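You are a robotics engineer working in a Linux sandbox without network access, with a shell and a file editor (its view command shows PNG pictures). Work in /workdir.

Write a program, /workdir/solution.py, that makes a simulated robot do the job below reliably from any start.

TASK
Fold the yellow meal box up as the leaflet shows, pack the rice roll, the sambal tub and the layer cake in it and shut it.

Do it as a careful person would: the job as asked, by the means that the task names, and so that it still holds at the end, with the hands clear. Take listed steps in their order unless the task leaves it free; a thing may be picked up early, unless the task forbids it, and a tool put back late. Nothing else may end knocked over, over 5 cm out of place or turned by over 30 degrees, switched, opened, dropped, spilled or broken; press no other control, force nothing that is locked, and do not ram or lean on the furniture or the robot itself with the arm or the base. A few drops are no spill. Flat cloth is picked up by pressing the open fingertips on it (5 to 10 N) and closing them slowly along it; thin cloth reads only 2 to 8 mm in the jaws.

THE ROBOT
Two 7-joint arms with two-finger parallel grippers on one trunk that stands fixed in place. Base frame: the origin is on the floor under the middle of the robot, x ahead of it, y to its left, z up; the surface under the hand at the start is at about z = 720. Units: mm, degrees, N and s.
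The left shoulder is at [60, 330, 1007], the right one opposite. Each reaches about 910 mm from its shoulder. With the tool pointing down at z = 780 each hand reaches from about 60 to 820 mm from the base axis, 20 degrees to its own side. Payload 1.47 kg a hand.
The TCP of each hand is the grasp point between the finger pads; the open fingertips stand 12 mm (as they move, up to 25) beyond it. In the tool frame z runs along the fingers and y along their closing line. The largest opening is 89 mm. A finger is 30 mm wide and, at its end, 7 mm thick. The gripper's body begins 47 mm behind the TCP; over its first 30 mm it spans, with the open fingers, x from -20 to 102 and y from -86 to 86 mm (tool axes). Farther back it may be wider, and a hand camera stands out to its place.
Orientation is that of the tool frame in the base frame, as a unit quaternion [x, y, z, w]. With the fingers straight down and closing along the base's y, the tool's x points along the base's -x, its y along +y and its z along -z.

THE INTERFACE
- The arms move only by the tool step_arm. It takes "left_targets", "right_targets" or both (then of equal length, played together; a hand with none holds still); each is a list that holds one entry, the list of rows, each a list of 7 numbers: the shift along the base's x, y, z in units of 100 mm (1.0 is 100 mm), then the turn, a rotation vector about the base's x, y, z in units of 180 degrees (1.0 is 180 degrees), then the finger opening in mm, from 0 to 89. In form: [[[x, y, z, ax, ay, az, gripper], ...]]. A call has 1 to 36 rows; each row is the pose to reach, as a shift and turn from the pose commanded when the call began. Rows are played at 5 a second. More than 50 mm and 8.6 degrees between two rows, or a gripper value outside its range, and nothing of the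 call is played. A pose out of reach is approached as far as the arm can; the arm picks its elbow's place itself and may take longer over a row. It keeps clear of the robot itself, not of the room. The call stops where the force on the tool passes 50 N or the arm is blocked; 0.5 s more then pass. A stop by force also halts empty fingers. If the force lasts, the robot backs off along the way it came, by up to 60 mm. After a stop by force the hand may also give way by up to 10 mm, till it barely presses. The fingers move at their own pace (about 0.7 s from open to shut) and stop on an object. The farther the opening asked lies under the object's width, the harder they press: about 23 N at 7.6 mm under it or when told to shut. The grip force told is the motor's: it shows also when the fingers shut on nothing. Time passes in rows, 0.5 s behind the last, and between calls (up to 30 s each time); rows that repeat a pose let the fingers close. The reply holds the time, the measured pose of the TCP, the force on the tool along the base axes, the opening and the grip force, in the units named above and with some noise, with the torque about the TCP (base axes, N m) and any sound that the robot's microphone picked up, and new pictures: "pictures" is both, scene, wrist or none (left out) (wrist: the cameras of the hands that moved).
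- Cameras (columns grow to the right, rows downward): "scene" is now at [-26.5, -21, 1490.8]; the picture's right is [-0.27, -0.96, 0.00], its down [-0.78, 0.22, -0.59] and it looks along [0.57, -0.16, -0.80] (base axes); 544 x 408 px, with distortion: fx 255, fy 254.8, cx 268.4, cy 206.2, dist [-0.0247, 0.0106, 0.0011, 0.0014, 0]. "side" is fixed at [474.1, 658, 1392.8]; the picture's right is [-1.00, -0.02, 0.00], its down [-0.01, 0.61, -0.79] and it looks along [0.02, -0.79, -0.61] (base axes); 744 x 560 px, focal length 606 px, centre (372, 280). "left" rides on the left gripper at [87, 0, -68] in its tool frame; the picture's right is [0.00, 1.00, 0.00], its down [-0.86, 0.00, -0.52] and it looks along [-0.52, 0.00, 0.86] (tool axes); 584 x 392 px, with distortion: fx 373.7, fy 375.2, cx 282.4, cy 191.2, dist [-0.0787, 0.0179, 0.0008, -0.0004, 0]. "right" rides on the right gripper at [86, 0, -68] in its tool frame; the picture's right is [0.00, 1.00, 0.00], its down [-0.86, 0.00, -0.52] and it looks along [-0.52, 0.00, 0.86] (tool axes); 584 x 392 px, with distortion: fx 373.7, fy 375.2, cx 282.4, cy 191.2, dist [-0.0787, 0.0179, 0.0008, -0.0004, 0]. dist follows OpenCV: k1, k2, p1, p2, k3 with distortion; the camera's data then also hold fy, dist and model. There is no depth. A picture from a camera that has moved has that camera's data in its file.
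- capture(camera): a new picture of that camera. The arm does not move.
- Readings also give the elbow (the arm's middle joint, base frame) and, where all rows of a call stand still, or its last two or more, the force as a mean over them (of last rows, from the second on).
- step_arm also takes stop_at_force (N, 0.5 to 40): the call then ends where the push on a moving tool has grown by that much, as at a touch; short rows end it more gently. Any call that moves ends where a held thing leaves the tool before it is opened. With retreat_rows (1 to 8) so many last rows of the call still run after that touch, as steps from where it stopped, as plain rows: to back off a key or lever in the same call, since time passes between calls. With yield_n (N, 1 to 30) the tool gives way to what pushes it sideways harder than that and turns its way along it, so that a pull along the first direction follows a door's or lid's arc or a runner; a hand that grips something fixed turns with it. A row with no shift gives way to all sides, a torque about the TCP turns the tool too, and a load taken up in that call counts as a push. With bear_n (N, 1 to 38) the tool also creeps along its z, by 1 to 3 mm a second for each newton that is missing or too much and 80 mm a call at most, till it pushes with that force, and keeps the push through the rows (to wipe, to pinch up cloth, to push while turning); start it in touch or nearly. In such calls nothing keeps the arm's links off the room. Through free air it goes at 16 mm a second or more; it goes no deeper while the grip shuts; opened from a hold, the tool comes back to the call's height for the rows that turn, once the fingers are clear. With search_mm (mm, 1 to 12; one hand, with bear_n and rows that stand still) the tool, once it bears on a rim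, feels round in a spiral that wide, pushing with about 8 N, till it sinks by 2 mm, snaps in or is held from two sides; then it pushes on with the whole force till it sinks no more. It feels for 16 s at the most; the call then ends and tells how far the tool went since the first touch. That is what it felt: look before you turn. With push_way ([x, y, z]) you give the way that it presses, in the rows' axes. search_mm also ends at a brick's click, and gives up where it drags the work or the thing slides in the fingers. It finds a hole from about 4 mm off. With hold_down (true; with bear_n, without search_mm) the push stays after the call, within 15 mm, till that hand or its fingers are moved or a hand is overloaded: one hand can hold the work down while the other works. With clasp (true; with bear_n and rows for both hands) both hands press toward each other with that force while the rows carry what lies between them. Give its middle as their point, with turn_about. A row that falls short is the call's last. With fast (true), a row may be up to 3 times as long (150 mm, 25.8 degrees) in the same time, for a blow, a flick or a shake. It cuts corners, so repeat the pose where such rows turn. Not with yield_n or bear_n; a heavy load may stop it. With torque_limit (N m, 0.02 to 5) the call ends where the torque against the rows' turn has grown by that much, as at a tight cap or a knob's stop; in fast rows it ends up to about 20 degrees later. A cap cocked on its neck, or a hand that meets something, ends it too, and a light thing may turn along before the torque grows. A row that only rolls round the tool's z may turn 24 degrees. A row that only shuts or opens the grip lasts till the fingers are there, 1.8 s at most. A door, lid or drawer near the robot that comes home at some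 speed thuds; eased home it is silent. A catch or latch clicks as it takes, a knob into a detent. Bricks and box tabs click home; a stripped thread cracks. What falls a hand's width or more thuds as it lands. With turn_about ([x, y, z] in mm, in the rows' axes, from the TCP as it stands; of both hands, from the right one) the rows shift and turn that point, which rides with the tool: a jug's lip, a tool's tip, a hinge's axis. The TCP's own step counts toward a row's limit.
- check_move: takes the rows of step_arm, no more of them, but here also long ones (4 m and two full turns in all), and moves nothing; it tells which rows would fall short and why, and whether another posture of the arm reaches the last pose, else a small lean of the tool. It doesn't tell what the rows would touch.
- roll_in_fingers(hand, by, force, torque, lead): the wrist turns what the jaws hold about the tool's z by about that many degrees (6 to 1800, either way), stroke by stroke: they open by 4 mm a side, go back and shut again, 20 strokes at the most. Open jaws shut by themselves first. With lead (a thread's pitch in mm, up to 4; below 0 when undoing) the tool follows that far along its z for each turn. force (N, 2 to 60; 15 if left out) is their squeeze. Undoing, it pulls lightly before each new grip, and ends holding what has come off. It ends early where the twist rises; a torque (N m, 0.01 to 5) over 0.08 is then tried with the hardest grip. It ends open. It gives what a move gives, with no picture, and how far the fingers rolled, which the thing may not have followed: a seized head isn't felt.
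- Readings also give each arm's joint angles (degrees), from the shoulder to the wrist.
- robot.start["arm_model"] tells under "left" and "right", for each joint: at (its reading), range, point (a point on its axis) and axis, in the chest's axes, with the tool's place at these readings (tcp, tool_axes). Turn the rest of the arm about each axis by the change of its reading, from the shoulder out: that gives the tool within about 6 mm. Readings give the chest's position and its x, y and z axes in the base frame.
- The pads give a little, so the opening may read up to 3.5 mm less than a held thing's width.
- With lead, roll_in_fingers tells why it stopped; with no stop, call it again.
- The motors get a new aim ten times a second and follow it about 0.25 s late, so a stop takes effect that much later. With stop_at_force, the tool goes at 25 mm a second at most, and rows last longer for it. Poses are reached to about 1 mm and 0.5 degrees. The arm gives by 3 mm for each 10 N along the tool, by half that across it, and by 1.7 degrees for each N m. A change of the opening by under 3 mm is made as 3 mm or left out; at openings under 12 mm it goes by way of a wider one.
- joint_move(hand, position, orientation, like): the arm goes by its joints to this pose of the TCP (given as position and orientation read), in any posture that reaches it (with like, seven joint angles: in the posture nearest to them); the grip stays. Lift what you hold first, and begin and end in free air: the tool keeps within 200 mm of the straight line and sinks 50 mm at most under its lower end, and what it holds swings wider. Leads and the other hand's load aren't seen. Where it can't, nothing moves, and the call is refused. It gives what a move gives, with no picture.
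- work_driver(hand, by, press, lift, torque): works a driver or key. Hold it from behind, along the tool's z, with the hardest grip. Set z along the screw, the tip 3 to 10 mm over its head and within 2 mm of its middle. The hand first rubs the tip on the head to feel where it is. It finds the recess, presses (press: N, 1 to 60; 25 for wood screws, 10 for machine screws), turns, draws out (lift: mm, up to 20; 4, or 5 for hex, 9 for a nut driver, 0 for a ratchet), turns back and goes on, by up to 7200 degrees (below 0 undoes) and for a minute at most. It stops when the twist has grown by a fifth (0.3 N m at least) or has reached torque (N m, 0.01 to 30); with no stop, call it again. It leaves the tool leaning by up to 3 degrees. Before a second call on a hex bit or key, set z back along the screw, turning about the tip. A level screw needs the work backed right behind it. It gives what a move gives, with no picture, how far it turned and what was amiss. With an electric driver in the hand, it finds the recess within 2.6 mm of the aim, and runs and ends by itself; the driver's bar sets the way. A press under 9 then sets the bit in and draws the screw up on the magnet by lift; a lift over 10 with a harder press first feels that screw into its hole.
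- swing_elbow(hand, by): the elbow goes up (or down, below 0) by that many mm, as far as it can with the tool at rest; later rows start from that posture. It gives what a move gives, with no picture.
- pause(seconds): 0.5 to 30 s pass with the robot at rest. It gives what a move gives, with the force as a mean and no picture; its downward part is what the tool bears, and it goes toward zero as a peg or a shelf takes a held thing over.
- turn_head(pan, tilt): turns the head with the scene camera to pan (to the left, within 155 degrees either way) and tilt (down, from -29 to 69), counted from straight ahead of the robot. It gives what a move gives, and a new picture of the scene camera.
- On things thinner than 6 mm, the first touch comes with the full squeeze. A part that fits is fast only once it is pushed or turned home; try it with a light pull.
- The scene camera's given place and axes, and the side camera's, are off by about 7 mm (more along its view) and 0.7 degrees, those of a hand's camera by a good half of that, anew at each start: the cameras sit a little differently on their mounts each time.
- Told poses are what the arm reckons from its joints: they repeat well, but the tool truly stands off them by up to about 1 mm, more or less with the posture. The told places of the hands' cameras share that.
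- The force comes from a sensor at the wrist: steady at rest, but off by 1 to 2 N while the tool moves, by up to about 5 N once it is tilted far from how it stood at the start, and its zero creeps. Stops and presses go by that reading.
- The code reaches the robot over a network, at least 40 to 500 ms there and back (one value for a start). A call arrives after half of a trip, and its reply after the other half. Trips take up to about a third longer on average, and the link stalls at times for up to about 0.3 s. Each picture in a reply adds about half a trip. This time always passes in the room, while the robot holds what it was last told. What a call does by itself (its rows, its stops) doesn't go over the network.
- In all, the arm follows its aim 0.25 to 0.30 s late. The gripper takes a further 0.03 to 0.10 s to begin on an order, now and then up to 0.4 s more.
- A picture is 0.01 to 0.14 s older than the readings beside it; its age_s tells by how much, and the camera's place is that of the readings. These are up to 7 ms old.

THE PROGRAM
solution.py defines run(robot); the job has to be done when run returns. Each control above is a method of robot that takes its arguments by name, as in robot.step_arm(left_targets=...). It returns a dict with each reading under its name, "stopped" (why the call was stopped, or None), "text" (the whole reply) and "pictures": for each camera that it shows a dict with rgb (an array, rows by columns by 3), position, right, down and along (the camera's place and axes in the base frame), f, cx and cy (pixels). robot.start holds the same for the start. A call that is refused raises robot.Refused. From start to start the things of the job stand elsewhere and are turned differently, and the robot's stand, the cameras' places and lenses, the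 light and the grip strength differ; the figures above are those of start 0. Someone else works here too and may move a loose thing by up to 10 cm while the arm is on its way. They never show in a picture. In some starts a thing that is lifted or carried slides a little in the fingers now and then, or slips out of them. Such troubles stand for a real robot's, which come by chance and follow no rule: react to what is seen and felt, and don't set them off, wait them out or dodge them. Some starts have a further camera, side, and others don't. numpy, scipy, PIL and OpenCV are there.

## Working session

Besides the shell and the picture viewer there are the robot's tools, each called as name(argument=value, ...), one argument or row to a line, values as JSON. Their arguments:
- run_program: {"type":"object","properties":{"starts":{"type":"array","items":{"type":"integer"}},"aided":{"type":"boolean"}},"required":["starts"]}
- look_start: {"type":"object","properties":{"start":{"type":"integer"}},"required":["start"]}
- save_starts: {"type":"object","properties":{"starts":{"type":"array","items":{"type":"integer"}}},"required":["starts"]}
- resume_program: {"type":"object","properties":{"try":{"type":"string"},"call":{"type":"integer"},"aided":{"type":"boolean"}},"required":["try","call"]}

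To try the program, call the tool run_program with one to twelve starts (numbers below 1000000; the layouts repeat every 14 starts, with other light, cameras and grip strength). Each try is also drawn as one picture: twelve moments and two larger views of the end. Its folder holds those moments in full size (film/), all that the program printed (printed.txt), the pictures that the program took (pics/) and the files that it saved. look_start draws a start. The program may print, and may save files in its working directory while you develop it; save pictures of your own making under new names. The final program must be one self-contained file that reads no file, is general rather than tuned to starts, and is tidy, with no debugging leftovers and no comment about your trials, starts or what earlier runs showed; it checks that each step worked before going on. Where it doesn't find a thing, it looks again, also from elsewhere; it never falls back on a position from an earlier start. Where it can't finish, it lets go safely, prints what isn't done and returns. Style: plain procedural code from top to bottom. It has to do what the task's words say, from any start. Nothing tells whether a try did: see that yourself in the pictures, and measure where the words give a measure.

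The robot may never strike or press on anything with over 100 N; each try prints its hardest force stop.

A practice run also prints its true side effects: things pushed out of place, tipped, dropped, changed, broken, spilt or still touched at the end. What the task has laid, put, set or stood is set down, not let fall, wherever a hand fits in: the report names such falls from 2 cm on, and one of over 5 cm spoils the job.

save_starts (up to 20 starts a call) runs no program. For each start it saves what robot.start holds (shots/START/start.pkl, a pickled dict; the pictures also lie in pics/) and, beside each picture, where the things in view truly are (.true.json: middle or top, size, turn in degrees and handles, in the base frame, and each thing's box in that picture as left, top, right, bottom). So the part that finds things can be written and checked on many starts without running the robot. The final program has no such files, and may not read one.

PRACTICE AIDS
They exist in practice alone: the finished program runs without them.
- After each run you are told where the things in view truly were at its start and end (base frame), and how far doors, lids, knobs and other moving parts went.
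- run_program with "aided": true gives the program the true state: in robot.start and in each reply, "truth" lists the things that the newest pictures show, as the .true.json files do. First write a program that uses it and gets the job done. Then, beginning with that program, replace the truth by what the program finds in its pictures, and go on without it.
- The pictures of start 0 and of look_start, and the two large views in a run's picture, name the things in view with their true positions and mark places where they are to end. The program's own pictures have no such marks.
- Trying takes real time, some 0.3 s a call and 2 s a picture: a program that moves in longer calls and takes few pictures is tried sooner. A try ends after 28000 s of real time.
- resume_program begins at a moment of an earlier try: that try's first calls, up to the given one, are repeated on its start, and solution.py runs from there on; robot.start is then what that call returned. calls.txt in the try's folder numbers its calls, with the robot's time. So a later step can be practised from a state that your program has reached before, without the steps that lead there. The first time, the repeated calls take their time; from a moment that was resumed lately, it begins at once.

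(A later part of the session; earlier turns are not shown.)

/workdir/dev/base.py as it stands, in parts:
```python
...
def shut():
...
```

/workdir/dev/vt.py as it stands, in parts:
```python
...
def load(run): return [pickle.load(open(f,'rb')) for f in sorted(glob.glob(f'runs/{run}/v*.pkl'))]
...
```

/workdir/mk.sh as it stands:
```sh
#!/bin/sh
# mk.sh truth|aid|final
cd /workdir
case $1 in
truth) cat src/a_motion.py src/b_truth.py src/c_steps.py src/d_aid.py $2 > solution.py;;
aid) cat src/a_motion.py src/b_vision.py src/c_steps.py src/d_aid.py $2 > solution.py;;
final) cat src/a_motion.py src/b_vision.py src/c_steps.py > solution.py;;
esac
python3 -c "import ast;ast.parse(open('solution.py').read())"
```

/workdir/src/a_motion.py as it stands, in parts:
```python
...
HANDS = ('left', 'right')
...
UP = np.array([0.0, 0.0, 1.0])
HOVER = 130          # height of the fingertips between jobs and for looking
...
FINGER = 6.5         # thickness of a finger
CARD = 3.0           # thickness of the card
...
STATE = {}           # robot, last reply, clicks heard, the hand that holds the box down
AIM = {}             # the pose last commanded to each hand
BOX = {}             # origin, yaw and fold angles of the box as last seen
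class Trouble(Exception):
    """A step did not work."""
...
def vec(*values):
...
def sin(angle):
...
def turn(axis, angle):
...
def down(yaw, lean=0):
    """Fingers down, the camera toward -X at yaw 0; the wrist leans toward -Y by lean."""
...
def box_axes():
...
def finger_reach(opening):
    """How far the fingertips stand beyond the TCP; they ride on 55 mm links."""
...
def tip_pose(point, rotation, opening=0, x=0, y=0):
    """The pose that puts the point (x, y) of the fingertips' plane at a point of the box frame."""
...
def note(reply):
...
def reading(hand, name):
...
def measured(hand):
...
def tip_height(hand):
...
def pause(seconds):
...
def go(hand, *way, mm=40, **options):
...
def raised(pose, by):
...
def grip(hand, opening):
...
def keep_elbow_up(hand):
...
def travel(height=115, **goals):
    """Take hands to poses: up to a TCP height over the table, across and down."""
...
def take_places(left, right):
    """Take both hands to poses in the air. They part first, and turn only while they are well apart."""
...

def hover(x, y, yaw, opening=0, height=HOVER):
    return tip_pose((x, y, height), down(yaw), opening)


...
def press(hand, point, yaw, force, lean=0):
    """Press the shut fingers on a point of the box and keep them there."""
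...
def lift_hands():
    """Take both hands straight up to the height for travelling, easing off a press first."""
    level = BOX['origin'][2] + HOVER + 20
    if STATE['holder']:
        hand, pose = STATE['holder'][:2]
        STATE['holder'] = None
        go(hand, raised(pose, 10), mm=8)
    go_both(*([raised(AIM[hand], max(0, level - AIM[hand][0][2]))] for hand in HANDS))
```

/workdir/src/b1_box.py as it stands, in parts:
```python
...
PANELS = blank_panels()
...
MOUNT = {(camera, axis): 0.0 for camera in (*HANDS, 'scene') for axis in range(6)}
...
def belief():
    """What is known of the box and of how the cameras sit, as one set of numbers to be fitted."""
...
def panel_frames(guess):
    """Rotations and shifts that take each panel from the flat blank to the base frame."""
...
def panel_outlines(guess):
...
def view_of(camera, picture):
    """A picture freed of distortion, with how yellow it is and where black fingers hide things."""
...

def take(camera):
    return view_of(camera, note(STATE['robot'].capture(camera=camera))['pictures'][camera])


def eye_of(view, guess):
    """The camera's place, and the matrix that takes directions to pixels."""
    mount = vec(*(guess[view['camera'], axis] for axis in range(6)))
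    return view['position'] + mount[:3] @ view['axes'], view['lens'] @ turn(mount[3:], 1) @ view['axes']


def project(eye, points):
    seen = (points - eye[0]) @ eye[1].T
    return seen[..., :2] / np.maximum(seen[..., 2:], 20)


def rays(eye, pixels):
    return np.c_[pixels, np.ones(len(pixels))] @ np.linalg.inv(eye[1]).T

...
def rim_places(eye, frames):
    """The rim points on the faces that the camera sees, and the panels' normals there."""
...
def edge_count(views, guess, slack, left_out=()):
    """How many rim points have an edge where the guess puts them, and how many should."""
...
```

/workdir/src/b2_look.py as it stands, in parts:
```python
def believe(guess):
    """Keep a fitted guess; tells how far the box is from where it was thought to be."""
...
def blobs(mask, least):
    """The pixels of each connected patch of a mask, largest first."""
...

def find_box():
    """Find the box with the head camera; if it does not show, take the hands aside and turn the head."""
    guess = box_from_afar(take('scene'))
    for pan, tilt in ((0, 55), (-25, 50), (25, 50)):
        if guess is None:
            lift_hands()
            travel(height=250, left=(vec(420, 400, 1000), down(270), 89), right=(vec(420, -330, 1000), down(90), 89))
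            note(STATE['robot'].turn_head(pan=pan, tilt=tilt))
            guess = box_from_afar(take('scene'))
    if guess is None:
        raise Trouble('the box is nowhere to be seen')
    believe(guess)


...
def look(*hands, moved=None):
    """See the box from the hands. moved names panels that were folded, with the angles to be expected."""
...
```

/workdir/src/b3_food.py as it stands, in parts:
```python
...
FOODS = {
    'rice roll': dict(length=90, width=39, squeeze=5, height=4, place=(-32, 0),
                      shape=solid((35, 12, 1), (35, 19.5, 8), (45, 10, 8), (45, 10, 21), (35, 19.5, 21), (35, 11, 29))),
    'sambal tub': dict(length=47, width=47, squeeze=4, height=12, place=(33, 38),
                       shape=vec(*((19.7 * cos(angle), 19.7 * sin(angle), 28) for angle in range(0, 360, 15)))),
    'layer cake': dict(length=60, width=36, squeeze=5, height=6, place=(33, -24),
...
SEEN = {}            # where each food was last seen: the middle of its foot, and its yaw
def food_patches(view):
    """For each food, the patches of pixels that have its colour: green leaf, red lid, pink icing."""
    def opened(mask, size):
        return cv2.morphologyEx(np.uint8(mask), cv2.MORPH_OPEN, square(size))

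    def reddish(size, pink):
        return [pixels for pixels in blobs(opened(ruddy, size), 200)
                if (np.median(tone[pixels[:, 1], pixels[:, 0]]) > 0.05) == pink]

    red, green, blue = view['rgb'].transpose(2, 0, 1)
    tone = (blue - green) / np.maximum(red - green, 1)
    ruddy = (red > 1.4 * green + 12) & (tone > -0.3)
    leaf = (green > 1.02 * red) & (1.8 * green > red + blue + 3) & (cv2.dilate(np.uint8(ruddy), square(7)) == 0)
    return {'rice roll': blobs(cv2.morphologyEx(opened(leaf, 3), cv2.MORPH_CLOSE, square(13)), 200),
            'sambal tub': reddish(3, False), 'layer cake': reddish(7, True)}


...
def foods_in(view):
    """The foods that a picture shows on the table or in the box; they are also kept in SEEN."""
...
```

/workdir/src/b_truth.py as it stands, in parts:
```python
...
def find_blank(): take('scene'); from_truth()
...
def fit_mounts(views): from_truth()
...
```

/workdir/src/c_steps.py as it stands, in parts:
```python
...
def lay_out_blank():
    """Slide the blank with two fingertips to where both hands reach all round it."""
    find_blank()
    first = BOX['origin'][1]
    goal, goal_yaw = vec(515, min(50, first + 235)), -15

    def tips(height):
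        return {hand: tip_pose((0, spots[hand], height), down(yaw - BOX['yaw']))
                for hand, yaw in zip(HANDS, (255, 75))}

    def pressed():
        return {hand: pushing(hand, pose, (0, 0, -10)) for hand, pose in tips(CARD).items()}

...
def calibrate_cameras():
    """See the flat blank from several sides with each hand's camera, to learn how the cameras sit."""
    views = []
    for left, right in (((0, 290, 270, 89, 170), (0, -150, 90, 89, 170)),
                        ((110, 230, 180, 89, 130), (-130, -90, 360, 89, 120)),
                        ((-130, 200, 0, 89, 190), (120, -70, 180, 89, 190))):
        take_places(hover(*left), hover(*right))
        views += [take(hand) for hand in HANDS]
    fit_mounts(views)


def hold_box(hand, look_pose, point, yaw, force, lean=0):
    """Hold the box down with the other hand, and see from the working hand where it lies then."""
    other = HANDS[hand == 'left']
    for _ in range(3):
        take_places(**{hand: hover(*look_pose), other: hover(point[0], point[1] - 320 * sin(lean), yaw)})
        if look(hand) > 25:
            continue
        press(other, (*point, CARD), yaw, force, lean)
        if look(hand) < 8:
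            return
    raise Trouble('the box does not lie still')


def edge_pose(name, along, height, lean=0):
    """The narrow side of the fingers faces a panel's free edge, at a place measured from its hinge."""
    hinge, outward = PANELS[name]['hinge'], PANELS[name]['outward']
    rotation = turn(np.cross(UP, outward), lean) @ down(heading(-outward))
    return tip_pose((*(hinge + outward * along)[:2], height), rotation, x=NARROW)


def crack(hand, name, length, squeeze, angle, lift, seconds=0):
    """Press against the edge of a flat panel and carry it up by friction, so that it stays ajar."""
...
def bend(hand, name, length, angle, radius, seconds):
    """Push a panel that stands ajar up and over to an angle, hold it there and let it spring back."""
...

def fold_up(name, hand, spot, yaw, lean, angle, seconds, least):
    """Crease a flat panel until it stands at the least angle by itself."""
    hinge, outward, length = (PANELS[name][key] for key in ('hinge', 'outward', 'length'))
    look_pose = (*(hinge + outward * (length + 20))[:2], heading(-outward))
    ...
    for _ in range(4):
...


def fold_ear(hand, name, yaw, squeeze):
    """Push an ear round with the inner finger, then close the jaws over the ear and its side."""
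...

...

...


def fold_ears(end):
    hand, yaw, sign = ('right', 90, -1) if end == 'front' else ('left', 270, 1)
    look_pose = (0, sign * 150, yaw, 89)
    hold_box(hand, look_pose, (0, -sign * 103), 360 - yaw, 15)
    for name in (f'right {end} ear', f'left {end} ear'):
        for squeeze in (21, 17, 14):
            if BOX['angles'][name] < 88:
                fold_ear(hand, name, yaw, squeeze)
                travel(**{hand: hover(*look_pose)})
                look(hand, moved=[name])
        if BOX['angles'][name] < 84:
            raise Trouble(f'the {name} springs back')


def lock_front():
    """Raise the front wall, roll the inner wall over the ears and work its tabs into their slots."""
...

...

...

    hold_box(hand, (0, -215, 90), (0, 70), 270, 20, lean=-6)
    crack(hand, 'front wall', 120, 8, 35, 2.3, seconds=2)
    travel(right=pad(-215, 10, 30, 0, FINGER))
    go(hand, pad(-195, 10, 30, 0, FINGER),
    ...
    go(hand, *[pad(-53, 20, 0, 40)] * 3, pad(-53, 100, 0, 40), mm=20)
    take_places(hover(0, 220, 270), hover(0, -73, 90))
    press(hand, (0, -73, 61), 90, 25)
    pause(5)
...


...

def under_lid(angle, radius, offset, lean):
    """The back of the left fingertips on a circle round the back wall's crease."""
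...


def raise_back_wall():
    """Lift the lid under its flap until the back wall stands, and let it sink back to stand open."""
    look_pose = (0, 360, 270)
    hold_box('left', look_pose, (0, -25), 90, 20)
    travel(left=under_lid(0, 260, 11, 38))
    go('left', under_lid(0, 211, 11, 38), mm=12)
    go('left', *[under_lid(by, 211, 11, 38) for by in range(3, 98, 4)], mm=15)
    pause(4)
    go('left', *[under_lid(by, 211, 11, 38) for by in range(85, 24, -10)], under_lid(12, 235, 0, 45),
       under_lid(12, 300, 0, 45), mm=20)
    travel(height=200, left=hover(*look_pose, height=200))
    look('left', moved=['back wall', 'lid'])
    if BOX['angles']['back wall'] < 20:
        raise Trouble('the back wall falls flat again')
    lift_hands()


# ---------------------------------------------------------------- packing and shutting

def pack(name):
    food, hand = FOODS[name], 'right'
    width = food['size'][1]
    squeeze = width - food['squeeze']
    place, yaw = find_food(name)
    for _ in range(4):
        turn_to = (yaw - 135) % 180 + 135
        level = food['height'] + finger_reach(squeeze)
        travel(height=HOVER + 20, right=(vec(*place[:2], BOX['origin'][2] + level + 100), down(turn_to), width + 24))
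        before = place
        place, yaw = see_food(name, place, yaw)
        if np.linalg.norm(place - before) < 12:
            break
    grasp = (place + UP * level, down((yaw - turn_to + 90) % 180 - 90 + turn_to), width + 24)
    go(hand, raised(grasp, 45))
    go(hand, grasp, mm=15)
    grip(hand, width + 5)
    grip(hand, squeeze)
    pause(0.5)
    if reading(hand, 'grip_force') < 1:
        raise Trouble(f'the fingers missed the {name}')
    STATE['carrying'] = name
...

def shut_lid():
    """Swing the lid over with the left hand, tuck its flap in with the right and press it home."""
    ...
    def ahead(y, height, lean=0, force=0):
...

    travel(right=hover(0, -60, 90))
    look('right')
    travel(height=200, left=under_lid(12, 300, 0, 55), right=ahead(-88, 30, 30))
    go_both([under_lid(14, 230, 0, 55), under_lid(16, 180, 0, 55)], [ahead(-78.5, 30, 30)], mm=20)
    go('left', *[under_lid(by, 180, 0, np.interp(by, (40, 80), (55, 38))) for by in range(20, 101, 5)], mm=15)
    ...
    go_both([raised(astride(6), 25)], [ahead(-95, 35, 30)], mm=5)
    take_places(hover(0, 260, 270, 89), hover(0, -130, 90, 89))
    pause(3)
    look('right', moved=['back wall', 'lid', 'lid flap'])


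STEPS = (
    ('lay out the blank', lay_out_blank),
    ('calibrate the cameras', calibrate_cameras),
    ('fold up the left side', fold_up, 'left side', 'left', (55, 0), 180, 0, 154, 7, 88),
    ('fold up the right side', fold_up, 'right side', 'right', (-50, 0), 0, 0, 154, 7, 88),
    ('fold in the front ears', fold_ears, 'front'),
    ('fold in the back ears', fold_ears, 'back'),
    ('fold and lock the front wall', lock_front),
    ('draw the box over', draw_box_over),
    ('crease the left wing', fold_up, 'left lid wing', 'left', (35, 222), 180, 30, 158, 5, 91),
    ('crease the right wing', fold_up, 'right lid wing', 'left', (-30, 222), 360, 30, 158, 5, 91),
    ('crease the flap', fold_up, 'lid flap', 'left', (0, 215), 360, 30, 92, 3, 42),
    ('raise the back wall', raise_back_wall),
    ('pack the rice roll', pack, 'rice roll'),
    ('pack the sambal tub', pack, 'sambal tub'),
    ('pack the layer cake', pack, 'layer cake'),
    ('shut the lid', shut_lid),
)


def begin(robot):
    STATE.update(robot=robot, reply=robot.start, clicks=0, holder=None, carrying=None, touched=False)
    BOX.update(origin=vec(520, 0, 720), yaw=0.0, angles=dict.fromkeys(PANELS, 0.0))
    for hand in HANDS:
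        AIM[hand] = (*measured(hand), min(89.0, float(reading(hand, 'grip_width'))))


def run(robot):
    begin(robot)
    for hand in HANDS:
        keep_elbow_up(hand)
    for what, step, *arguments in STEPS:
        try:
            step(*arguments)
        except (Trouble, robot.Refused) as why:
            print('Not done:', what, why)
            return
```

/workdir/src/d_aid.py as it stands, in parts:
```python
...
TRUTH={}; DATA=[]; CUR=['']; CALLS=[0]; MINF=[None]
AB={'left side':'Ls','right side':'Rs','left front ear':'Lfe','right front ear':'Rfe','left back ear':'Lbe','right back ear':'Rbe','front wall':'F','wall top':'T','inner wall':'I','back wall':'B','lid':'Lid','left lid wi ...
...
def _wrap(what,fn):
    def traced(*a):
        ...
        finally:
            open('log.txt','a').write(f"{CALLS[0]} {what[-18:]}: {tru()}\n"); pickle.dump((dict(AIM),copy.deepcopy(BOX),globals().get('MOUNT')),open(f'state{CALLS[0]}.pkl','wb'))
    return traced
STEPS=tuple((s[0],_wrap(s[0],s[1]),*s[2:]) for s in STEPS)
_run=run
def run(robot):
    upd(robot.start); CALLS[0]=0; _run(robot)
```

View /workdir/pics/m.png

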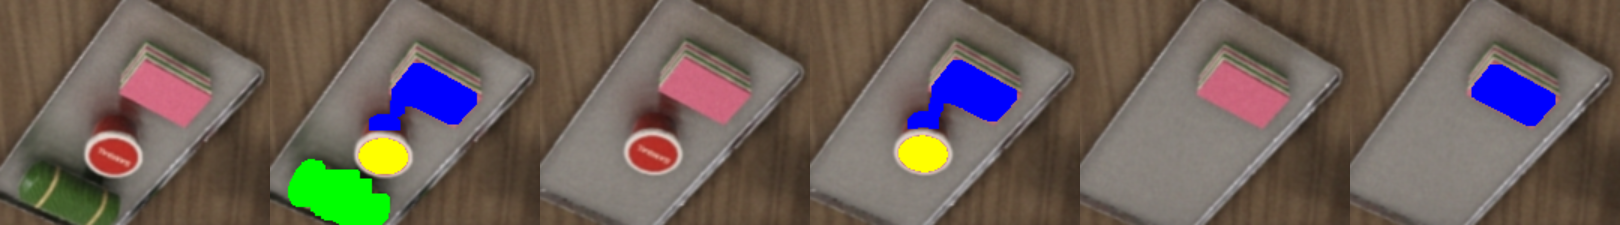

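```bash
cd /workdir; python3 - <<'E'
s=open('src/b3_food.py').read()
a=s.index("    def reddish(size, pink):"); b=s.index("    red, green, blue = view")
s=s[:a]+s[b:]
s=s.replace("""            'sambal tub': reddish(3, False), 'layer cake': reddish(7, True)}""","""            'sambal tub': [pixels for pixels in blobs(opened(ruddy, 3), 200)
                           if np.median(tone[pixels[:, 1], pixels[:, 0]]) < 0.05],
            'layer cake': blobs(opened(ruddy & (tone > 0.04), 7), 200)}""")
open('src/b3_food.py','w').write(s)

s=open('src/a_motion.py').read()
s=s.replace('''    """Take both hands straight up to the height for travelling, easing off a press first."""
    level = BOX['origin'][2] + HOVER + 20
''','''    """Take both hands straight up, well over the box, easing off a press first."""
    level = max(BOX['origin'][2] + HOVER + 20, np.concatenate(panel_outlines(belief()))[:, 2].max() + 65)
''').replace("def hover(x, y, yaw, opening=0, height=HOVER):","def hover(x, y, yaw, opening=89, height=HOVER):")
open('src/a_motion.py','w').write(s)

s=open('src/c_steps.py').read()
def rep(a,b,n=1):
    global s
    assert s.count(a)>=1,a
    s=s.replace(a,b)
rep("    find_blank()\n    first = BOX['origin'][1]\n","    find_box()\n    first = STATE.setdefault('first y', BOX['origin'][1])\n")
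rep("    fit_mounts(views)\n","""    guess = locate(views, {})
    believe(guess)
    MOUNT.update({key: guess[key] for key in MOUNT})
    STATE['calibrated'] = True
""")
a=s.index('def hold_box'); b=s.index('def edge_pose')
s=s[:a]+'''def hold_box(hand, look_pose, point, yaw, force, lean=0, panels=()):
    """Hold the box down with the other hand, and see from the working hand how it and some panels stand."""
    other = HANDS[hand == 'left']
    for _ in range(4):
        take_places(**{hand: hover(*look_pose), other: hover(point[0], point[1] - 320 * sin(lean), yaw, 0)})
        if look(hand, moved={name: BOX['angles'][name] for name in panels}) > 25:
            continue
        press(other, (*point, CARD), yaw, force, lean)
        if look(hand) < 8:
            return
    raise Trouble('the box does not lie still')


'''+s[b:]
a=s.index('def fold_up'); b=s.index('def fold_ear(')
s=s[:a]+'''def fold_up(name, hand, look_pose, holder, angle, seconds, least):
    """Crease a flat panel until it stands at the least angle by itself; holder is the other hand's spot, yaw and lean."""
    length, ears = PANELS[name]['length'], [ear for ear in PANELS if PANELS[ear]['parent'] == name]
    hold_box(hand, look_pose, holder[:2], holder[2], 28, holder[3], [name, *ears])
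    for _ in range(4):
        if BOX['angles'][name] < 6:
            crack(hand, name, length, 16, 30, 4)
        else:
            travel(**{hand: edge_pose(name, length + 8, 8)})
        bend(hand, name, length, angle, length * 0.79, seconds)
        travel(**{hand: hover(*look_pose)})
        look(hand, moved={name: least + 3, **dict.fromkeys(ears, -30)})
        if BOX['angles'][name] >= least:
            return
        angle = min(angle + np.clip((least + 2 - BOX['angles'][name]) / 0.6, 3, 8), 165)
    raise Trouble(f'the {name} springs back')


'''+s[b:]
a=s.index('def fold_ears'); b=s.index('def lock_front')
s=s[:a]+'''def fold_ears(end):
    hand, yaw, sign = ('right', 90, -1) if end == 'front' else ('left', 270, 1)
    look_pose, ears = (0, sign * 150, yaw), [f'right {end} ear', f'left {end} ear']
    hold_box(hand, look_pose, (0, -sign * 103), 360 - yaw, 15, panels=ears)
    for name in ears:
        for squeeze in (21, 17, 14):
            if BOX['angles'][name] < 88:
                fold_ear(hand, name, yaw, squeeze)
                travel(**{hand: hover(*look_pose)})
                look(hand, moved={name: 91})
        if BOX['angles'][name] < 84:
            raise Trouble(f'the {name} springs back')


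'''+s[b:]
rep('''    hold_box(hand, (0, -215, 90), (0, 70), 270, 20, lean=-6)
    crack(hand, 'front wall', 120, 8, 35, 2.3, seconds=2)
''','''    hold_box(hand, (0, -175, 90), (0, 70), 270, 20, lean=-6)
    if BOX['angles']['front wall'] < 6:
        crack(hand, 'front wall', 120, 8, 35, 2.3, seconds=2)
''')
a=s.index("    take_places(hover(0, 220, 270), hover(0, -73, 90))\n    press("); b=s.index('def under_lid')
s=s[:a]+'''    take_places(hover(0, 120, 270), hover(0, -120, 90))
    walls = dict.fromkeys(('front wall', 'wall top', 'inner wall'), 90)
    look('left', 'right', moved=walls)
    if STATE['clicks'] < 2 or BOX['angles']['front wall'] < 80:
        raise Trouble('the tabs did not click into their slots')
    press(hand, (0, -73, 61), 90, 25)
    pause(5)
    BOX['angles'].update(walls)


def draw_box_over():
    """Draw the box to the right by its front wall, so that both hands reach the lid."""
    goal = STATE.setdefault('drawn to', BOX['origin'] + vec(0, -110, 0))
    for _ in range(4):
        take_places(hover(0, 220, 270), hover(70, -55, 180))
        if look('right', 'left') > 25:
            continue
        shift = goal - BOX['origin']
        if np.linalg.norm(shift) < 20:
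            return
        start = tip_pose((0, -73, 35), down(180), 36)
        go('right', *[raised(start, 70)] * 4)
        go('right', start, mm=20)
        grip('right', 6)
        go('right', (start[0] + shift, start[1], 6), mm=15)
        grip('right', 36)
        BOX['origin'] += shift
    raise Trouble('the box does not come along')


'''+s[b:]
a=s.index('def raise_back_wall'); b=s.index('def shut_lid')
s=s[:a]+'''def raise_back_wall():
    """Lift the lid under its flap until the back wall stands, and let it sink back to stand open."""
    hold_box('left', (125, 235, 180, 89, 170), (0, -25), 90, 20, panels=['back wall'])
    travel(height=200, left=under_lid(0, 260, 11, 38))
    go('left', under_lid(0, 211, 11, 38), mm=12)
    go('left', *[under_lid(by, 211, 11, 38) for by in range(3, 98, 4)], mm=15)
    pause(4)
    go('left', *[under_lid(by, 211, 11, 38) for by in range(85, 24, -10)], under_lid(12, 235, 0, 45),
       under_lid(12, 300, 0, 45), mm=20)
    travel(height=220, left=hover(125, 190, 180, 89, 200))
    pause(8)
    look('left', moved={'back wall': 25, 'lid': 0})
    if BOX['angles']['back wall'] < 17:
        raise Trouble('the back wall falls flat again')


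# ---------------------------------------------------------------- packing and shutting

def look_into_box():
    """See the box and what lies in it from above."""
    travel(height=HOVER + 20, right=hover(0, -15, 90, 89, 190))
    view = take('right')
    believe(locate([view], {}))
    return foods_in(view)


def find_food(name):
    """Look for a food beside the box, then in it, then from other sides."""
    level = BOX['origin'][2] + 290
    for pose in ((vec(540, -250, level), down(270), 89), None, hover(110, -130, 180, 89, 220),
                 (vec(600, -330, level), down(220), 89), (vec(450, -330, level), down(320), 89)):
        if pose:
            travel(height=200, right=pose)
        found = foods_in(take('right')) if pose else look_into_box()
        if name in found:
            return
    raise Trouble(f'the {name} is nowhere to be seen')


def room_for_fingers(name, yaw, opening):
    """The least gap between the fingers, set round a food, and the box's walls or the other foods."""
    things = [rim_places((np.zeros(3),), panel_frames(belief()))[0]]
    for other, (place, turned) in SEEN.items():
        if other != name:
            grid = [(x * FOODS[other]['length'], y * FOODS[other]['width'], 25)
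                    for x in np.linspace(-0.5, 0.5, 9) for y in (-0.5, 0, 0.5)]
            things.append(place + grid @ turn(UP, turned).T)
    x, y, z = ((np.concatenate(things) - SEEN[name][0]) @ turn(UP, yaw)).T
    return np.maximum(abs(x) - 15, abs(y) - opening / 2 - FINGER - 0.33 * z)[z > 10].min()


def grasp_of(name):
    """The pose that takes a food across its width, with room for the fingers and the camera off the wall."""
    food, (place, turned) = FOODS[name], SEEN[name]
    yaws = np.arange(60, 330, 15) if food['length'] == food['width'] else turned % 180 + vec(0, 180)

    def merit(choice):
        yaw, opening = choice
        camera_off_wall = place[1] > -330 or 135 <= yaw <= 315
        return min(room_for_fingers(name, yaw, opening), 10) + opening / 2 + 50 * camera_off_wall - abs(yaw - 100) / 100

    yaw, opening = max(((yaw, food['width'] + spare) for yaw in yaws for spare in (10, 16, 24) if yaw > 40), key=merit)
    if room_for_fingers(name, yaw, opening) < -4:
        raise Trouble(f'the fingers have no room round the {name}')
    return place + UP * (food['height'] + 1 + finger_reach(food['width'] - food['squeeze'])), down(yaw), opening


def pick_up(name):
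    """Come over a food, see it once more from near by, and close on it no harder than it needs."""
    food = FOODS[name]
    for back in (25, 25, 70, -10, 45):
        grasp, before = grasp_of(name), SEEN[name][0]
        travel(height=HOVER + 20, right=(grasp[0] + UP * 95 + grasp[1][:, 0] * (back - 25), *grasp[1:]))
        if name in foods_in(take('right')) and np.linalg.norm(SEEN[name][0] - before) < 12:
            break
    else:
        raise Trouble(f'the {name} does not show from near by')
    grasp = grasp_of(name)
    travel(right=raised(grasp, 60))
    go('right', raised(grasp, 35))
    if go('right', grasp, mm=10, stop_at_force=4) and AIM['right'][0][2] > grasp[0][2] + 12:
        raise Trouble(f'the fingers met something over the {name}')
    grip('right', food['width'] + 5)
    for tighter in (0, 3, 6, 9):
        grip('right', food['width'] - food['squeeze'] - tighter)
        pause(0.5)
        if reading('right', 'grip_force') > 1.6:
            STATE['carrying'] = name
            return
    raise Trouble(f'the fingers missed the {name}')


def put_in(name):
    """Carry a food over the front wall and set it down on the base."""
    food, opening = FOODS[name], AIM['right'][2]
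    x, y = food['place']
    height = food['height'] + 76 + finger_reach(opening)
    before_box = max(-190, ((AIM['right'][0] - BOX['origin']) @ box_axes())[1])
    goal = tip_pose((x, y, CARD + food['height'] + 0.5), down(90), opening)
    go('right', raised(AIM['right'], 20), mm=5)
    travel(height=height, right=tip_pose((x, before_box, food['height'] + 76), down(90), opening))
    travel(height=height, right=raised(goal, 15))
    go('right', goal, mm=4)
    STATE['carrying'] = None
    grip('right', food['width'] + 8)
    go('right', raised(AIM['right'], 80), mm=15)


def lies_packed(name):
    x, y, _ = (SEEN[name][0] - BOX['origin']) @ box_axes()
    askew = 0 if name == 'sambal tub' else abs((SEEN[name][1] - BOX['yaw']) % 180 - 90)
    return np.hypot(x - FOODS[name]['place'][0], y - FOODS[name]['place'][1]) < 10 and askew < 15


def pack(name):
    """Bring a food to its place in the box, picking it up again wherever it gets to."""
    lift_hands()
    travel(left=hover(0, 280, 270, 89, 230))
    find_food(name)
    for _ in range(5):
        if lies_packed(name):
            return
        pick_up(name)
        try:
            put_in(name)
        except Slipped:
            print(f'The {name} slipped out of the fingers.')
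            STATE['carrying'] = None
            pause(1)
        if name not in look_into_box():
            find_food(name)
    raise Trouble(f'the {name} does not stay in its place')


'''+s[b:]
rep('''    travel(right=hover(0, -60, 90))
    look('right')
    travel(height=200, left=under_lid(12, 300, 0, 55), right=ahead(-88, 30, 30))
''','''    travel(right=hover(0, -60, 90))
    look('right')
    travel(height=220, left=under_lid(12, 300, 0, 55), right=ahead(-88, 30, 30))
''')
rep('''    take_places(hover(0, 260, 270, 89), hover(0, -130, 90, 89))
    pause(3)
    look('right', moved=['back wall', 'lid', 'lid flap'])
''','''    BOX['angles'].update({'back wall': 88, 'lid': 92, 'lid flap': 87})
    take_places(hover(0, 260, 270), hover(130, -20, 180))
    pause(3)
    look('right', moved={'lid': 92})
    if BOX['angles']['lid'] < 86:
        raise Trouble('the lid stands ajar')
''')
a=s.index('STEPS = (')
s=s[:a]+'''STEPS = (
    ('lay out the blank', lay_out_blank),
    ('calibrate the cameras', calibrate_cameras),
    ('fold up the left side', fold_up, 'left side', 'left', (-140, 0, 0), (55, 0, 180, 0), 154, 7, 88),
    ('fold up the right side', fold_up, 'right side', 'right', (140, 0, 180), (-50, 0, 0, 0), 154, 7, 88),
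    ('fold in the front ears', fold_ears, 'front'),
    ('fold in the back ears', fold_ears, 'back'),
    ('fold and lock the front wall', lock_front),
    ('draw the box over', draw_box_over),
    ('crease the left wing', fold_up, 'left lid wing', 'left', (-120, 224, 0), (35, 222, 180, 30), 158, 5, 90),
    ('crease the right wing', fold_up, 'right lid wing', 'left', (120, 224, 180), (-30, 222, 360, 30), 158, 5, 90),
    ('crease the flap', fold_up, 'lid flap', 'left', (120, 265, 180), (0, 215, 360, 30), 92, 3, 42),
    ('raise the back wall', raise_back_wall),
    ('pack the rice roll', pack, 'rice roll'),
    ('pack the sambal tub', pack, 'sambal tub'),
    ('pack the layer cake', pack, 'layer cake'),
    ('shut the lid', shut_lid),
)


def let_go():
    """Set down what is carried, open the fingers on what they hold, and take both hands up."""
    try:
        if name := STATE['carrying']:
            STATE['carrying'] = None
            go('right', raised(AIM['right'], CARD + FOODS[name]['height'] - tip_height('right')), stop_at_force=2)
        if 2 < reading('right', 'grip_width') < 75:
            grip('right', reading('right', 'grip_width') + 10)
        lift_hands()
    except (Trouble, STATE['robot'].Refused) as why:
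        print('The hands could not be taken clear:', why)


def attempt(what, step, *arguments):
    """Try a step up to three times, finding the box anew after a failure; tells whether it worked."""
    for again in range(3):
        try:
            if again:
                find_box()
            step(*arguments)
            return True
        except (Trouble, STATE['robot'].Refused) as why:
            print(f'Trying to {what}: {why}')
            let_go()
    return False


def begin(robot):
    STATE.update(robot=robot, reply=robot.start, clicks=0, holder=None, carrying=None, touched=False, calibrated=False)
    BOX.update(origin=vec(520, 0, 720), yaw=0.0, angles=dict.fromkeys(PANELS, 0.0))
    for hand in HANDS:
        AIM[hand] = (*measured(hand), min(89.0, float(reading(hand, 'grip_width'))))
        keep_elbow_up(hand)


def run(robot):
    begin(robot)
    for number, step in enumerate(STEPS):
        if not attempt(*step):
            print('Not done:', ', '.join(what for what, *_ in STEPS[number:]))
            return
    print('The box is folded, packed and shut.')
'''
open('src/c_steps.py','w').write(s)

s=open('src/d_aid.py').read()
s=s.replace("pickle.dump((dict(AIM),copy.deepcopy(BOX),globals().get('MOUNT')),open(f'state{CALLS[0]}.pkl','wb'))","pickle.dump((dict(AIM),copy.deepcopy(BOX),MOUNT,SEEN,{k:v for k,v in STATE.items() if k not in ('robot','reply')}),open(f'state{CALLS[0]}.pkl','wb'))")
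s=s.replace("_run=run\n",'''def take(camera):
    r=note(STATE['robot'].capture(camera=camera)); p=dict(r['pictures'][camera]); p['camera']=camera; DATA.append(0)
    pickle.dump(dict(pic=p,truth=copy.deepcopy(TRUTH),box=copy.deepcopy(BOX),mount=dict(MOUNT),step=CUR[0],tool=measured(camera) if camera in HANDS else None,n=CALLS[0]),open(f'v{len(DATA):03d}.pkl','wb'))
    return view_of(camera,p)
_locate=locate
def locate(views,moved):
    t=time.process_time(); s=f"v{len(DATA)} {CUR[0][-14:]}"
    try:
        g=_locate(views,moved); met,due=edge_count(views,g,1.5); s+=f" sup{100*met//max(due,1)}/{due} sh{np.hypot(g['x']-BOX['origin'][0],g['y']-BOX['origin'][1]):.0f}"
        if 'box' in TRUTH:
            b=TRUTH['box']; d=turn(UP,-b['yaw'])@vec(g['x']-b['centre'][0],g['y']-b['centre'][1],0); s+=f" e{d[0]:.1f},{d[1]:.1f},{g['yaw']-b['yaw']:.1f}"
        s+=''.join(f" {AB[n]}={g[n]:.0f}"+(f"({TRUTH[n]['now']:.0f})" if n in TRUTH else '') for n in moved); return g
    except Trouble: s+=' LOST'; raise
    finally: open('looks.txt','a').write(s+f" {time.process_time()-t:.1f}s\\n")
_run=run
''')
open('src/d_aid.py','w').write(s)
open('mk.sh','w').write('''#!/bin/sh
# mk.sh aid|final [extra.py]
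cd /workdir
B="src/a_motion.py src/b1_box.py src/b2_look.py src/b3_food.py src/c_steps.py"
case $1 in
aid) cat $B src/d_aid.py $2 > solution.py;;
final) cat $B > solution.py;;
esac
python3 -c "import ast;ast.parse(open('solution.py').read())"
''')
E
mv src/b_truth.py dev/; ./mk.sh aid; python3 -m pyflakes solution.py 2>&1 | head
```

```text
python3.13: No module named pyflakes
```

run_program(
  starts=[2,5,9],
  aided=true,
)

```text
start 2: the program crashed; ended at 2 s after 2 calls; force stops 0; side effects: none; picture: runs/052_start2/film.png
truly, at the start (base frame, mm): yellow meal box middle [517.0, -142.0, 721.0], turned -12.0 degrees; rice roll middle [458.0, -441.0, 738.0], turned 91.0 degrees; yellow meal box inside top [517.0, -141.0, 723.0], turned -12.0 degrees; sambal tub middle [533.0, -439.0, 738.0], turned 91.0 degrees; layer cake middle [607.0, -437.0, 738.0], turned 91.0 degrees; yellow meal box left back ear middle [421.0, -16.0, 721.0], turned to 0.0 degrees (shut 90.0, open 0.0); yellow meal box left side middle [399.0, -117.0, 721.0], turned to -0.0 degrees (shut 90.0, open 0.0); yellow meal box back wall middle [539.0, -39.0, 721.0], turned to -0.0 degrees (shut 90.0, open 0.0); yellow meal box left lid wing middle [455.0, 86.0, 721.0], turned to 0.0 degrees (shut 90.0, open 0.0); yellow meal box lid middle [561.0, 59.0, 721.0], turned to 0.0 degrees (shut 90.0, open 0.0); yellow meal box left front ear middle [377.0, -217.0, 721.0], turned to -0.0 degrees (shut 90.0, open 0.0); serving tray middle [533.0, -439.0, 725.0], turned 91.0 degrees; yellow meal box front wall middle [494.0, -246.0, 721.0], turned to -0.0 degrees (shut 90.0, open 0.0); yellow meal box right back ear middle [656.0, -68.0, 721.0], turned to 0.0 degrees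 (shut 90.0, open 0.0); yellow meal box right side middle [635.0, -168.0, 721.0], turned to -0.0 degrees (shut 90.0, open 0.0); yellow meal box wall top middle [487.0, -277.0, 721.0], turned to -0.0 degrees (shut 90.0, open 0.0)
truly, at the end (base frame, mm): yellow meal box middle [517.0, -142.0, 721.0], turned -12.0 degrees; rice roll middle [458.0, -441.0, 738.0], turned 91.0 degrees; yellow meal box inside top [517.0, -141.0, 723.0], turned -12.0 degrees; sambal tub middle [533.0, -439.0, 738.0], turned 91.0 degrees; layer cake middle [607.0, -437.0, 738.0], turned 91.0 degrees; yellow meal box left back ear middle [421.0, -16.0, 721.0], turned to 0.0 degrees (shut 90.0, open 0.0); yellow meal box left side middle [399.0, -117.0, 721.0], turned to -0.0 degrees (shut 90.0, open 0.0); yellow meal box back wall middle [539.0, -39.0, 721.0], turned to -0.0 degrees (shut 90.0, open 0.0); yellow meal box left lid wing middle [455.0, 86.0, 721.0], turned to 0.0 degrees (shut 90.0, open 0.0); yellow meal box lid middle [561.0, 59.0, 721.0], turned to 0.0 degrees (shut 90.0, open 0.0); yellow meal box left front ear middle [377.0, -217.0, 721.0], turned to -0.0 degrees (shut 90.0, open 0.0); serving tray middle [533.0, -439.0, 725.0], turned 91.0 degrees; yellow meal box front wall middle [494.0, -246.0, 721.0], turned to -0.0 degrees (shut 90.0, open 0.0); yellow meal box right back ear middle [656.0, -68.0, 721.0], turned to 0.0 degrees (shut 90.0, open 0.0); yellow meal box right side middle [635.0, -168.0, 721.0], turned to -0.0 degrees (shut 90.0, open 0.0); yellow meal box wall top middle [487.0, -277.0, 721.0], turned to -0.0 degrees (shut 90.0, open 0.0)
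truly, parts that move: yellow meal box left back ear turns from 90 (shut) to 0 (open) degrees: 0 at the start, 0 to 0 on the way, 0 at the end; yellow meal box left side turns from 90 (shut) to 0 (open) degrees: -0 at the start, -0 to -0 on the way, -0 at the end; yellow meal box back wall turns from 90 (shut) to 0 (open) degrees: -0 at the start, -0 to -0 on the way, -0 at the end; yellow meal box left lid wing turns from 90 (shut) to 0 (open) degrees: 0 at the start, 0 to 0 on the way, 0 at the end; yellow meal box lid turns from 90 (shut) to 0 (open) degrees: 0 at the start, 0 to 0 on the way, 0 at the end; yellow meal box left front ear turns from 90 (shut) to 0 (open) degrees: -0 at the start, -0 to -0 on the way, -0 at the end; yellow meal box front wall turns from 90 (shut) to 0 (open) degrees: -0 at the start, -0 to -0 on the way, -0 at the end; yellow meal box right back ear turns from 90 (shut) to 0 (open) degrees: 0 at the start, 0 to 0 on the way, 0 at the end
Traceback (most recent call last):
  File "solution.py", line 1222, in run
    upd(robot.start); CALLS[0]=0; _run(robot)
                                  ~~~~^^^^^^^
  File "solution.py", line 1168, in run
    if not attempt(*step):
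           ~~~~~~~^^^^^^^
  File "solution.py", line 1149, in attempt
    step(*arguments)
    ~~~~^^^^^^^^^^^^
  File "solution.py", line 1201, in traced
    try: return fn(*a)
                ~~^^^^
  File "solution.py", line 688, in lay_out_blank
    find_box()
    ~~~~~~~~^^
  File "solution.py", line 561, in find_box
    guess = box_from_afar(take('scene'))
                          ~~~~^^^^^^^^^
  File "solution.py", line 1207, in take
    r=note(STATE['robot'].capture(camera=camera)); p=dict(r['pictures'][camera]); p['camera']=camera; DATA.append(0)
  File "solution.py", line 1190, in note
    s=f"{CALLS[0]} {reply['time_s']:.0f}s {'<'.join(names[:2])}"
                    ~~~~~^^^^^^^^^^
KeyError: 'time_s'

start 5: the program crashed; ended at 1 s after 2 calls; force stops 0; side effects: none; picture: runs/052_start5/film.png
truly, at the start (base frame, mm): yellow meal box middle [601.0, 39.0, 721.0], turned -6.0 degrees; rice roll middle [670.0, -350.0, 738.0], turned -116.0 degrees; yellow meal box inside top [602.0, 41.0, 723.0], turned -6.0 degrees; sambal tub middle [603.0, -317.0, 738.0], turned -116.0 degrees; layer cake middle [535.0, -284.0, 738.0], turned -116.0 degrees; yellow meal box left side middle [482.0, 52.0, 721.0], turned to -0.0 degrees (shut 90.0, open 0.0); yellow meal box left front ear middle [470.0, -50.0, 721.0], turned to -0.0 degrees (shut 90.0, open 0.0); yellow meal box left back ear middle [493.0, 154.0, 721.0], turned to 0.0 degrees (shut 90.0, open 0.0); yellow meal box front wall middle [590.0, -66.0, 721.0], turned to -0.0 degrees (shut 90.0, open 0.0); yellow meal box back wall middle [613.0, 144.0, 721.0], turned to -0.0 degrees (shut 90.0, open 0.0); yellow meal box wall top middle [586.0, -98.0, 721.0], turned to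 -0.0 degrees (shut 90.0, open 0.0); yellow meal box left lid wing middle [516.0, 259.0, 721.0], turned to 0.0 degrees (shut 90.0, open 0.0); yellow meal box inner wall middle [583.0, -130.0, 721.0], turned to 0.0 degrees (shut 90.0, open 0.0); serving tray middle [603.0, -317.0, 725.0], turned -116.0 degrees; yellow meal box lid middle [624.0, 244.0, 721.0], turned to 0.0 degrees (shut 90.0, open 0.0); yellow meal box right side middle [721.0, 26.0, 721.0], turned to -0.0 degrees (shut 90.0, open 0.0)
truly, at the end (base frame, mm): yellow meal box middle [601.0, 39.0, 721.0], turned -6.0 degrees; rice roll middle [670.0, -350.0, 738.0], turned -116.0 degrees; yellow meal box inside top [602.0, 41.0, 723.0], turned -6.0 degrees; sambal tub middle [603.0, -317.0, 738.0], turned -116.0 degrees; layer cake middle [535.0, -284.0, 738.0], turned -116.0 degrees; yellow meal box left side middle [482.0, 52.0, 721.0], turned to -0.0 degrees (shut 90.0, open 0.0); yellow meal box left front ear middle [470.0, -50.0, 721.0], turned to -0.0 degrees (shut 90.0, open 0.0); yellow meal box left back ear middle [493.0, 154.0, 721.0], turned to 0.0 degrees (shut 90.0, open 0.0); yellow meal box front wall middle [590.0, -66.0, 721.0], turned to -0.0 degrees (shut 90.0, open 0.0); yellow meal box back wall middle [613.0, 144.0, 721.0], turned to -0.0 degrees (shut 90.0, open 0.0); yellow meal box wall top middle [586.0, -98.0, 721.0], turned to -0.0 degrees (shut 90.0, open 0.0); yellow meal box left lid wing middle [516.0, 259.0, 721.0], turned to 0.0 degrees (shut 90.0, open 0.0); yellow meal box inner wall middle [583.0, -130.0, 721.0], turned to 0.0 degrees (shut 90.0, open 0.0); serving tray middle [603.0, -317.0, 725.0], turned -116.0 degrees; yellow meal box lid middle [624.0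, 244.0, 721.0], turned to 0.0 degrees (shut 90.0, open 0.0); yellow meal box right side middle [721.0, 26.0, 721.0], turned to -0.0 degrees (shut 90.0, open 0.0)
truly, parts that move: yellow meal box left side turns from 90 (shut) to 0 (open) degrees: -0 at the start, -0 to -0 on the way, -0 at the end; yellow meal box left front ear turns from 90 (shut) to 0 (open) degrees: -0 at the start, -0 to -0 on the way, -0 at the end; yellow meal box left back ear turns from 90 (shut) to 0 (open) degrees: 0 at the start, 0 to 0 on the way, 0 at the end; yellow meal box front wall turns from 90 (shut) to 0 (open) degrees: -0 at the start, -0 to -0 on the way, -0 at the end; yellow meal box back wall turns from 90 (shut) to 0 (open) degrees: -0 at the start, -0 to -0 on the way, -0 at the end; yellow meal box wall top turns from 90 (shut) to 0 (open) degrees: -0 at the start, -0 to -0 on the way, -0 at the end; yellow meal box left lid wing turns from 90 (shut) to 0 (open) degrees: 0 at the start, 0 to 0 on the way, 0 at the end; yellow meal box inner wall turns from 90 (shut) to 0 (open) degrees: 0 at the start, 0 to 0 on the way, 0 at the end
Traceback (most recent call last):
  File "solution.py", line 1222, in run
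    upd(robot.start); CALLS[0]=0; _run(robot)
                                  ~~~~^^^^^^^
  File "solution.py", line 1168, in run
    if not attempt(*step):
           ~~~~~~~^^^^^^^
  File "solution.py", line 1149, in attempt
    step(*arguments)
    ~~~~^^^^^^^^^^^^
  File "solution.py", line 1201, in traced
    try: return fn(*a)
                ~~^^^^
  File "solution.py", line 688, in lay_out_blank
    find_box()
    ~~~~~~~~^^
  File "solution.py", line 561, in find_box
    guess = box_from_afar(take('scene'))
                          ~~~~^^^^^^^^^
  File "solution.py", line 1207, in take
    r=note(STATE['robot'].capture(camera=camera)); p=dict(r['pictures'][camera]); p['camera']=camera; DATA.append(0)
  File "solution.py", line 1190, in note
    s=f"{CALLS[0]} {reply['time_s']:.0f}s {'<'.join(names[:2])}"
                    ~~~~~^^^^^^^^^^
KeyError: 'time_s'

start 9: the program crashed; ended at 2 s after 2 calls; force stops 0; side effects: none; picture: runs/052_start9/film.png
truly, at the start (base frame, mm): yellow meal box middle [620.0, 27.0, 721.0], turned -22.0 degrees; rice roll middle [662.0, -292.0, 738.0], turned -7.0 degrees; yellow meal box inside top [621.0, 28.0, 723.0], turned -22.0 degrees; sambal tub middle [653.0, -366.0, 738.0], turned -7.0 degrees; layer cake middle [644.0, -441.0, 738.0], turned -7.0 degrees; yellow meal box left side middle [508.0, 71.0, 721.0], turned to -0.0 degrees (shut 90.0, open 0.0); yellow meal box left front ear middle [470.0, -24.0, 721.0], turned to -0.0 degrees (shut 90.0, open 0.0); serving tray middle [653.0, -366.0, 725.0], turned -7.0 degrees; yellow meal box left back ear middle [546.0, 166.0, 721.0], turned to 0.0 degrees (shut 90.0, open 0.0); yellow meal box front wall middle [581.0, -72.0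, 721.0], turned to -0.0 degrees (shut 90.0, open 0.0); yellow meal box wall top middle [569.0, -102.0, 721.0], turned to -0.0 degrees (shut 90.0, open 0.0); yellow meal box inner wall middle [558.0, -131.0, 721.0], turned to -0.0 degrees (shut 90.0, open 0.0); yellow meal box back wall middle [659.0, 125.0, 721.0], turned to -0.0 degrees (shut 90.0, open 0.0); yellow meal box left lid wing middle [596.0, 262.0, 721.0], turned to 0.0 degrees (shut 90.0, open 0.0); yellow meal box right side middle [733.0, -18.0, 721.0], turned to -0.0 degrees (shut 90.0, open 0.0); yellow meal box right front ear middle [694.0, -113.0, 721.0], turned to -0.0 degrees (shut 90.0, open 0.0)
truly, at the end (base frame, mm): yellow meal box middle [620.0, 27.0, 721.0], turned -22.0 degrees; rice roll middle [662.0, -292.0, 738.0], turned -7.0 degrees; yellow meal box inside top [621.0, 28.0, 723.0], turned -22.0 degrees; sambal tub middle [653.0, -366.0, 738.0], turned -7.0 degrees; layer cake middle [644.0, -441.0, 738.0], turned -7.0 degrees; yellow meal box left side middle [508.0, 71.0, 721.0], turned to -0.0 degrees (shut 90.0, open 0.0); yellow meal box left front ear middle [470.0, -24.0, 721.0], turned to -0.0 degrees (shut 90.0, open 0.0); serving tray middle [653.0, -366.0, 725.0], turned -7.0 degrees; yellow meal box left back ear middle [546.0, 166.0, 721.0], turned to 0.0 degrees (shut 90.0, open 0.0); yellow meal box front wall middle [581.0, -72.0, 721.0], turned to -0.0 degrees (shut 90.0, open 0.0); yellow meal box wall top middle [569.0, -102.0, 721.0], turned to -0.0 degrees (shut 90.0, open 0.0); yellow meal box inner wall middle [558.0, -131.0, 721.0], turned to -0.0 degrees (shut 90.0, open 0.0); yellow meal box back wall middle [659.0, 125.0, 721.0], turned to -0.0 degrees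 (shut 90.0, open 0.0); yellow meal box left lid wing middle [596.0, 262.0, 721.0], turned to 0.0 degrees (shut 90.0, open 0.0); yellow meal box right side middle [733.0, -18.0, 721.0], turned to -0.0 degrees (shut 90.0, open 0.0); yellow meal box right front ear middle [694.0, -113.0, 721.0], turned to -0.0 degrees (shut 90.0, open 0.0)
truly, parts that move: yellow meal box left side turns from 90 (shut) to 0 (open) degrees: -0 at the start, -0 to -0 on the way, -0 at the end; yellow meal box left front ear turns from 90 (shut) to 0 (open) degrees: -0 at the start, -0 to -0 on the way, -0 at the end; yellow meal box left back ear turns from 90 (shut) to 0 (open) degrees: 0 at the start, 0 to 0 on the way, 0 at the end; yellow meal box front wall turns from 90 (shut) to 0 (open) degrees: -0 at the start, -0 to -0 on the way, -0 at the end; yellow meal box wall top turns from 90 (shut) to 0 (open) degrees: -0 at the start, -0 to -0 on the way, -0 at the end; yellow meal box inner wall turns from 90 (shut) to 0 (open) degrees: -0 at the start, -0 to -0 on the way, -0 at the end; yellow meal box back wall turns from 90 (shut) to 0 (open) degrees: -0 at the start, -0 to -0 on the way, -0 at the end; yellow meal box left lid wing turns from 90 (shut) to 0 (open) degrees: 0 at the start, 0 to 0 on the way, 0 at the end
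Traceback (most recent call last):
  File "solution.py", line 1222, in run
    upd(robot.start); CALLS[0]=0; _run(robot)
                                  ~~~~^^^^^^^
  File "solution.py", line 1168, in run
    if not attempt(*step):
           ~~~~~~~^^^^^^^
  File "solution.py", line 1149, in attempt
    step(*arguments)
    ~~~~^^^^^^^^^^^^
  File "solution.py", line 1201, in traced
    try: return fn(*a)
                ~~^^^^
  File "solution.py", line 688, in lay_out_blank
    find_box()
    ~~~~~~~~^^
  File "solution.py", line 561, in find_box
    guess = box_from_afar(take('scene'))
                          ~~~~^^^^^^^^^
  File "solution.py", line 1207, in take
    r=note(STATE['robot'].capture(camera=camera)); p=dict(r['pictures'][camera]); p['camera']=camera; DATA.append(0)
  File "solution.py", line 1190, in note
    s=f"{CALLS[0]} {reply['time_s']:.0f}s {'<'.join(names[:2])}"
                    ~~~~~^^^^^^^^^^
KeyError: 'time_s'
```

```bash
cd /workdir; sed -i "s/note(STATE\['robot'\].capture(camera=camera))/STATE['robot'].capture(camera=camera)/" src/b1_box.py; sed -i "s/r=note(STATE\['robot'\].capture(camera=camera)); /r=STATE['robot'].capture(camera=camera); upd(r); /" src/d_aid.py
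cat > dev/mock.py <<'E'
"""dry run of solution.py against a mock robot (row limits, Python errors)"""
import pickle,os,tempfile,numpy as np,sys
from scipy.spatial.transform import Rotation as Ro
src=open('/workdir/solution.py').read(); start=pickle.load(open('/workdir/shots/2/start.pkl','rb')); os.chdir(tempfile.mkdtemp())
G={'__name__':'x'}; exec(compile(src,'solution.py','exec'),G)
class Robot:
    class Refused(Exception): pass
    def __init__(s):
        s.start=start; s.r={k:v for k,v in start.items()}; s.r.update(text='heard: click, click',stopped=None,time_s=0); s.n=0
        for h in('left','right'): s.r[h+'_ft_force']=[0,0,30]; s.r[h+'_grip_force']=3
    def step_arm(s,left_targets=None,right_targets=None,**o):
        s.n+=1; rep=dict(s.r)
        for h,t in(('left',left_targets),('right',right_targets)):
            if t is None: continue
            rows=np.array(t[0]); assert 1<=len(rows)<=36; last=np.zeros(7)
            for r in rows:
                a=np.degrees((Ro.from_rotvec(r[3:6]*np.pi)*Ro.from_rotvec(last[3:6]*np.pi).inv()).magnitude())
                assert np.linalg.norm(r[:3]-last[:3])<=.5 and a<=8.6 and 0<=r[6]<=89,(r,last,a); last=r
            s.r[h+'_position']=np.array(G['AIM'][h][0])+last[:3]*100; s.r[h+'_orientation']=(Ro.from_rotvec(last[3:6]*np.pi)*Ro.from_matrix(G['AIM'][h][1])).as_quat(); s.r[h+'_grip_width']=last[6]
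        s.r['time_s']+=len(rows)/5+.7; rep=dict(s.r)
        if 'stop_at_force' in o and not G['STATE']['touched']: rep['stopped']='touch'; s.r['right_position'][2]=745
        f=sys._getframe(1); names=[]
        while f: names.append(f.f_code.co_name); f=f.f_back
        if 'crack' in names and len(rows)>=5 and not(left_targets and right_targets):
            fr=sys._getframe(1)
            while fr.f_code.co_name!='crack': fr=fr.f_back
            if 'floor' in fr.f_locals: rep[fr.f_locals['hand']+'_ft_force']=G['box_axes']()@fr.f_locals['outward']*10
        if 'put_in' in names: n=G['STATE']['carrying']; n and FOOD.update({n:(G['BOX']['origin']+G['box_axes']()@np.array([*G['FOODS'][n]['place'],3]),G['BOX']['yaw']+90)})
        return rep
    def pause(s,seconds): s.r['time_s']+=seconds; return dict(s.r)
    def swing_elbow(s,**k): return dict(s.r)
    def turn_head(s,**k): return dict(s.r)
    def capture(s,camera): return {'pictures':start['pictures']}
FOOD={'rice roll':(np.array([458.,-441,723]),91),'sambal tub':(np.array([533.,-439,723]),91),'layer cake':(np.array([607.,-437,723]),91)}
G['locate']=lambda views,moved:{**G['belief'](),**{k:(v) for k,v in moved.items()}}
def foods_in(view): G['SEEN'].update(FOOD); return FOOD
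G['foods_in']=foods_in
r=Robot(); G['run'](r); print('calls',r.n,'time',r.r['time_s'])
E
./mk.sh aid; python3 dev/mock.py
```

```text
The box is folded, packed and shut.
calls 291 time 689.799999999999
```

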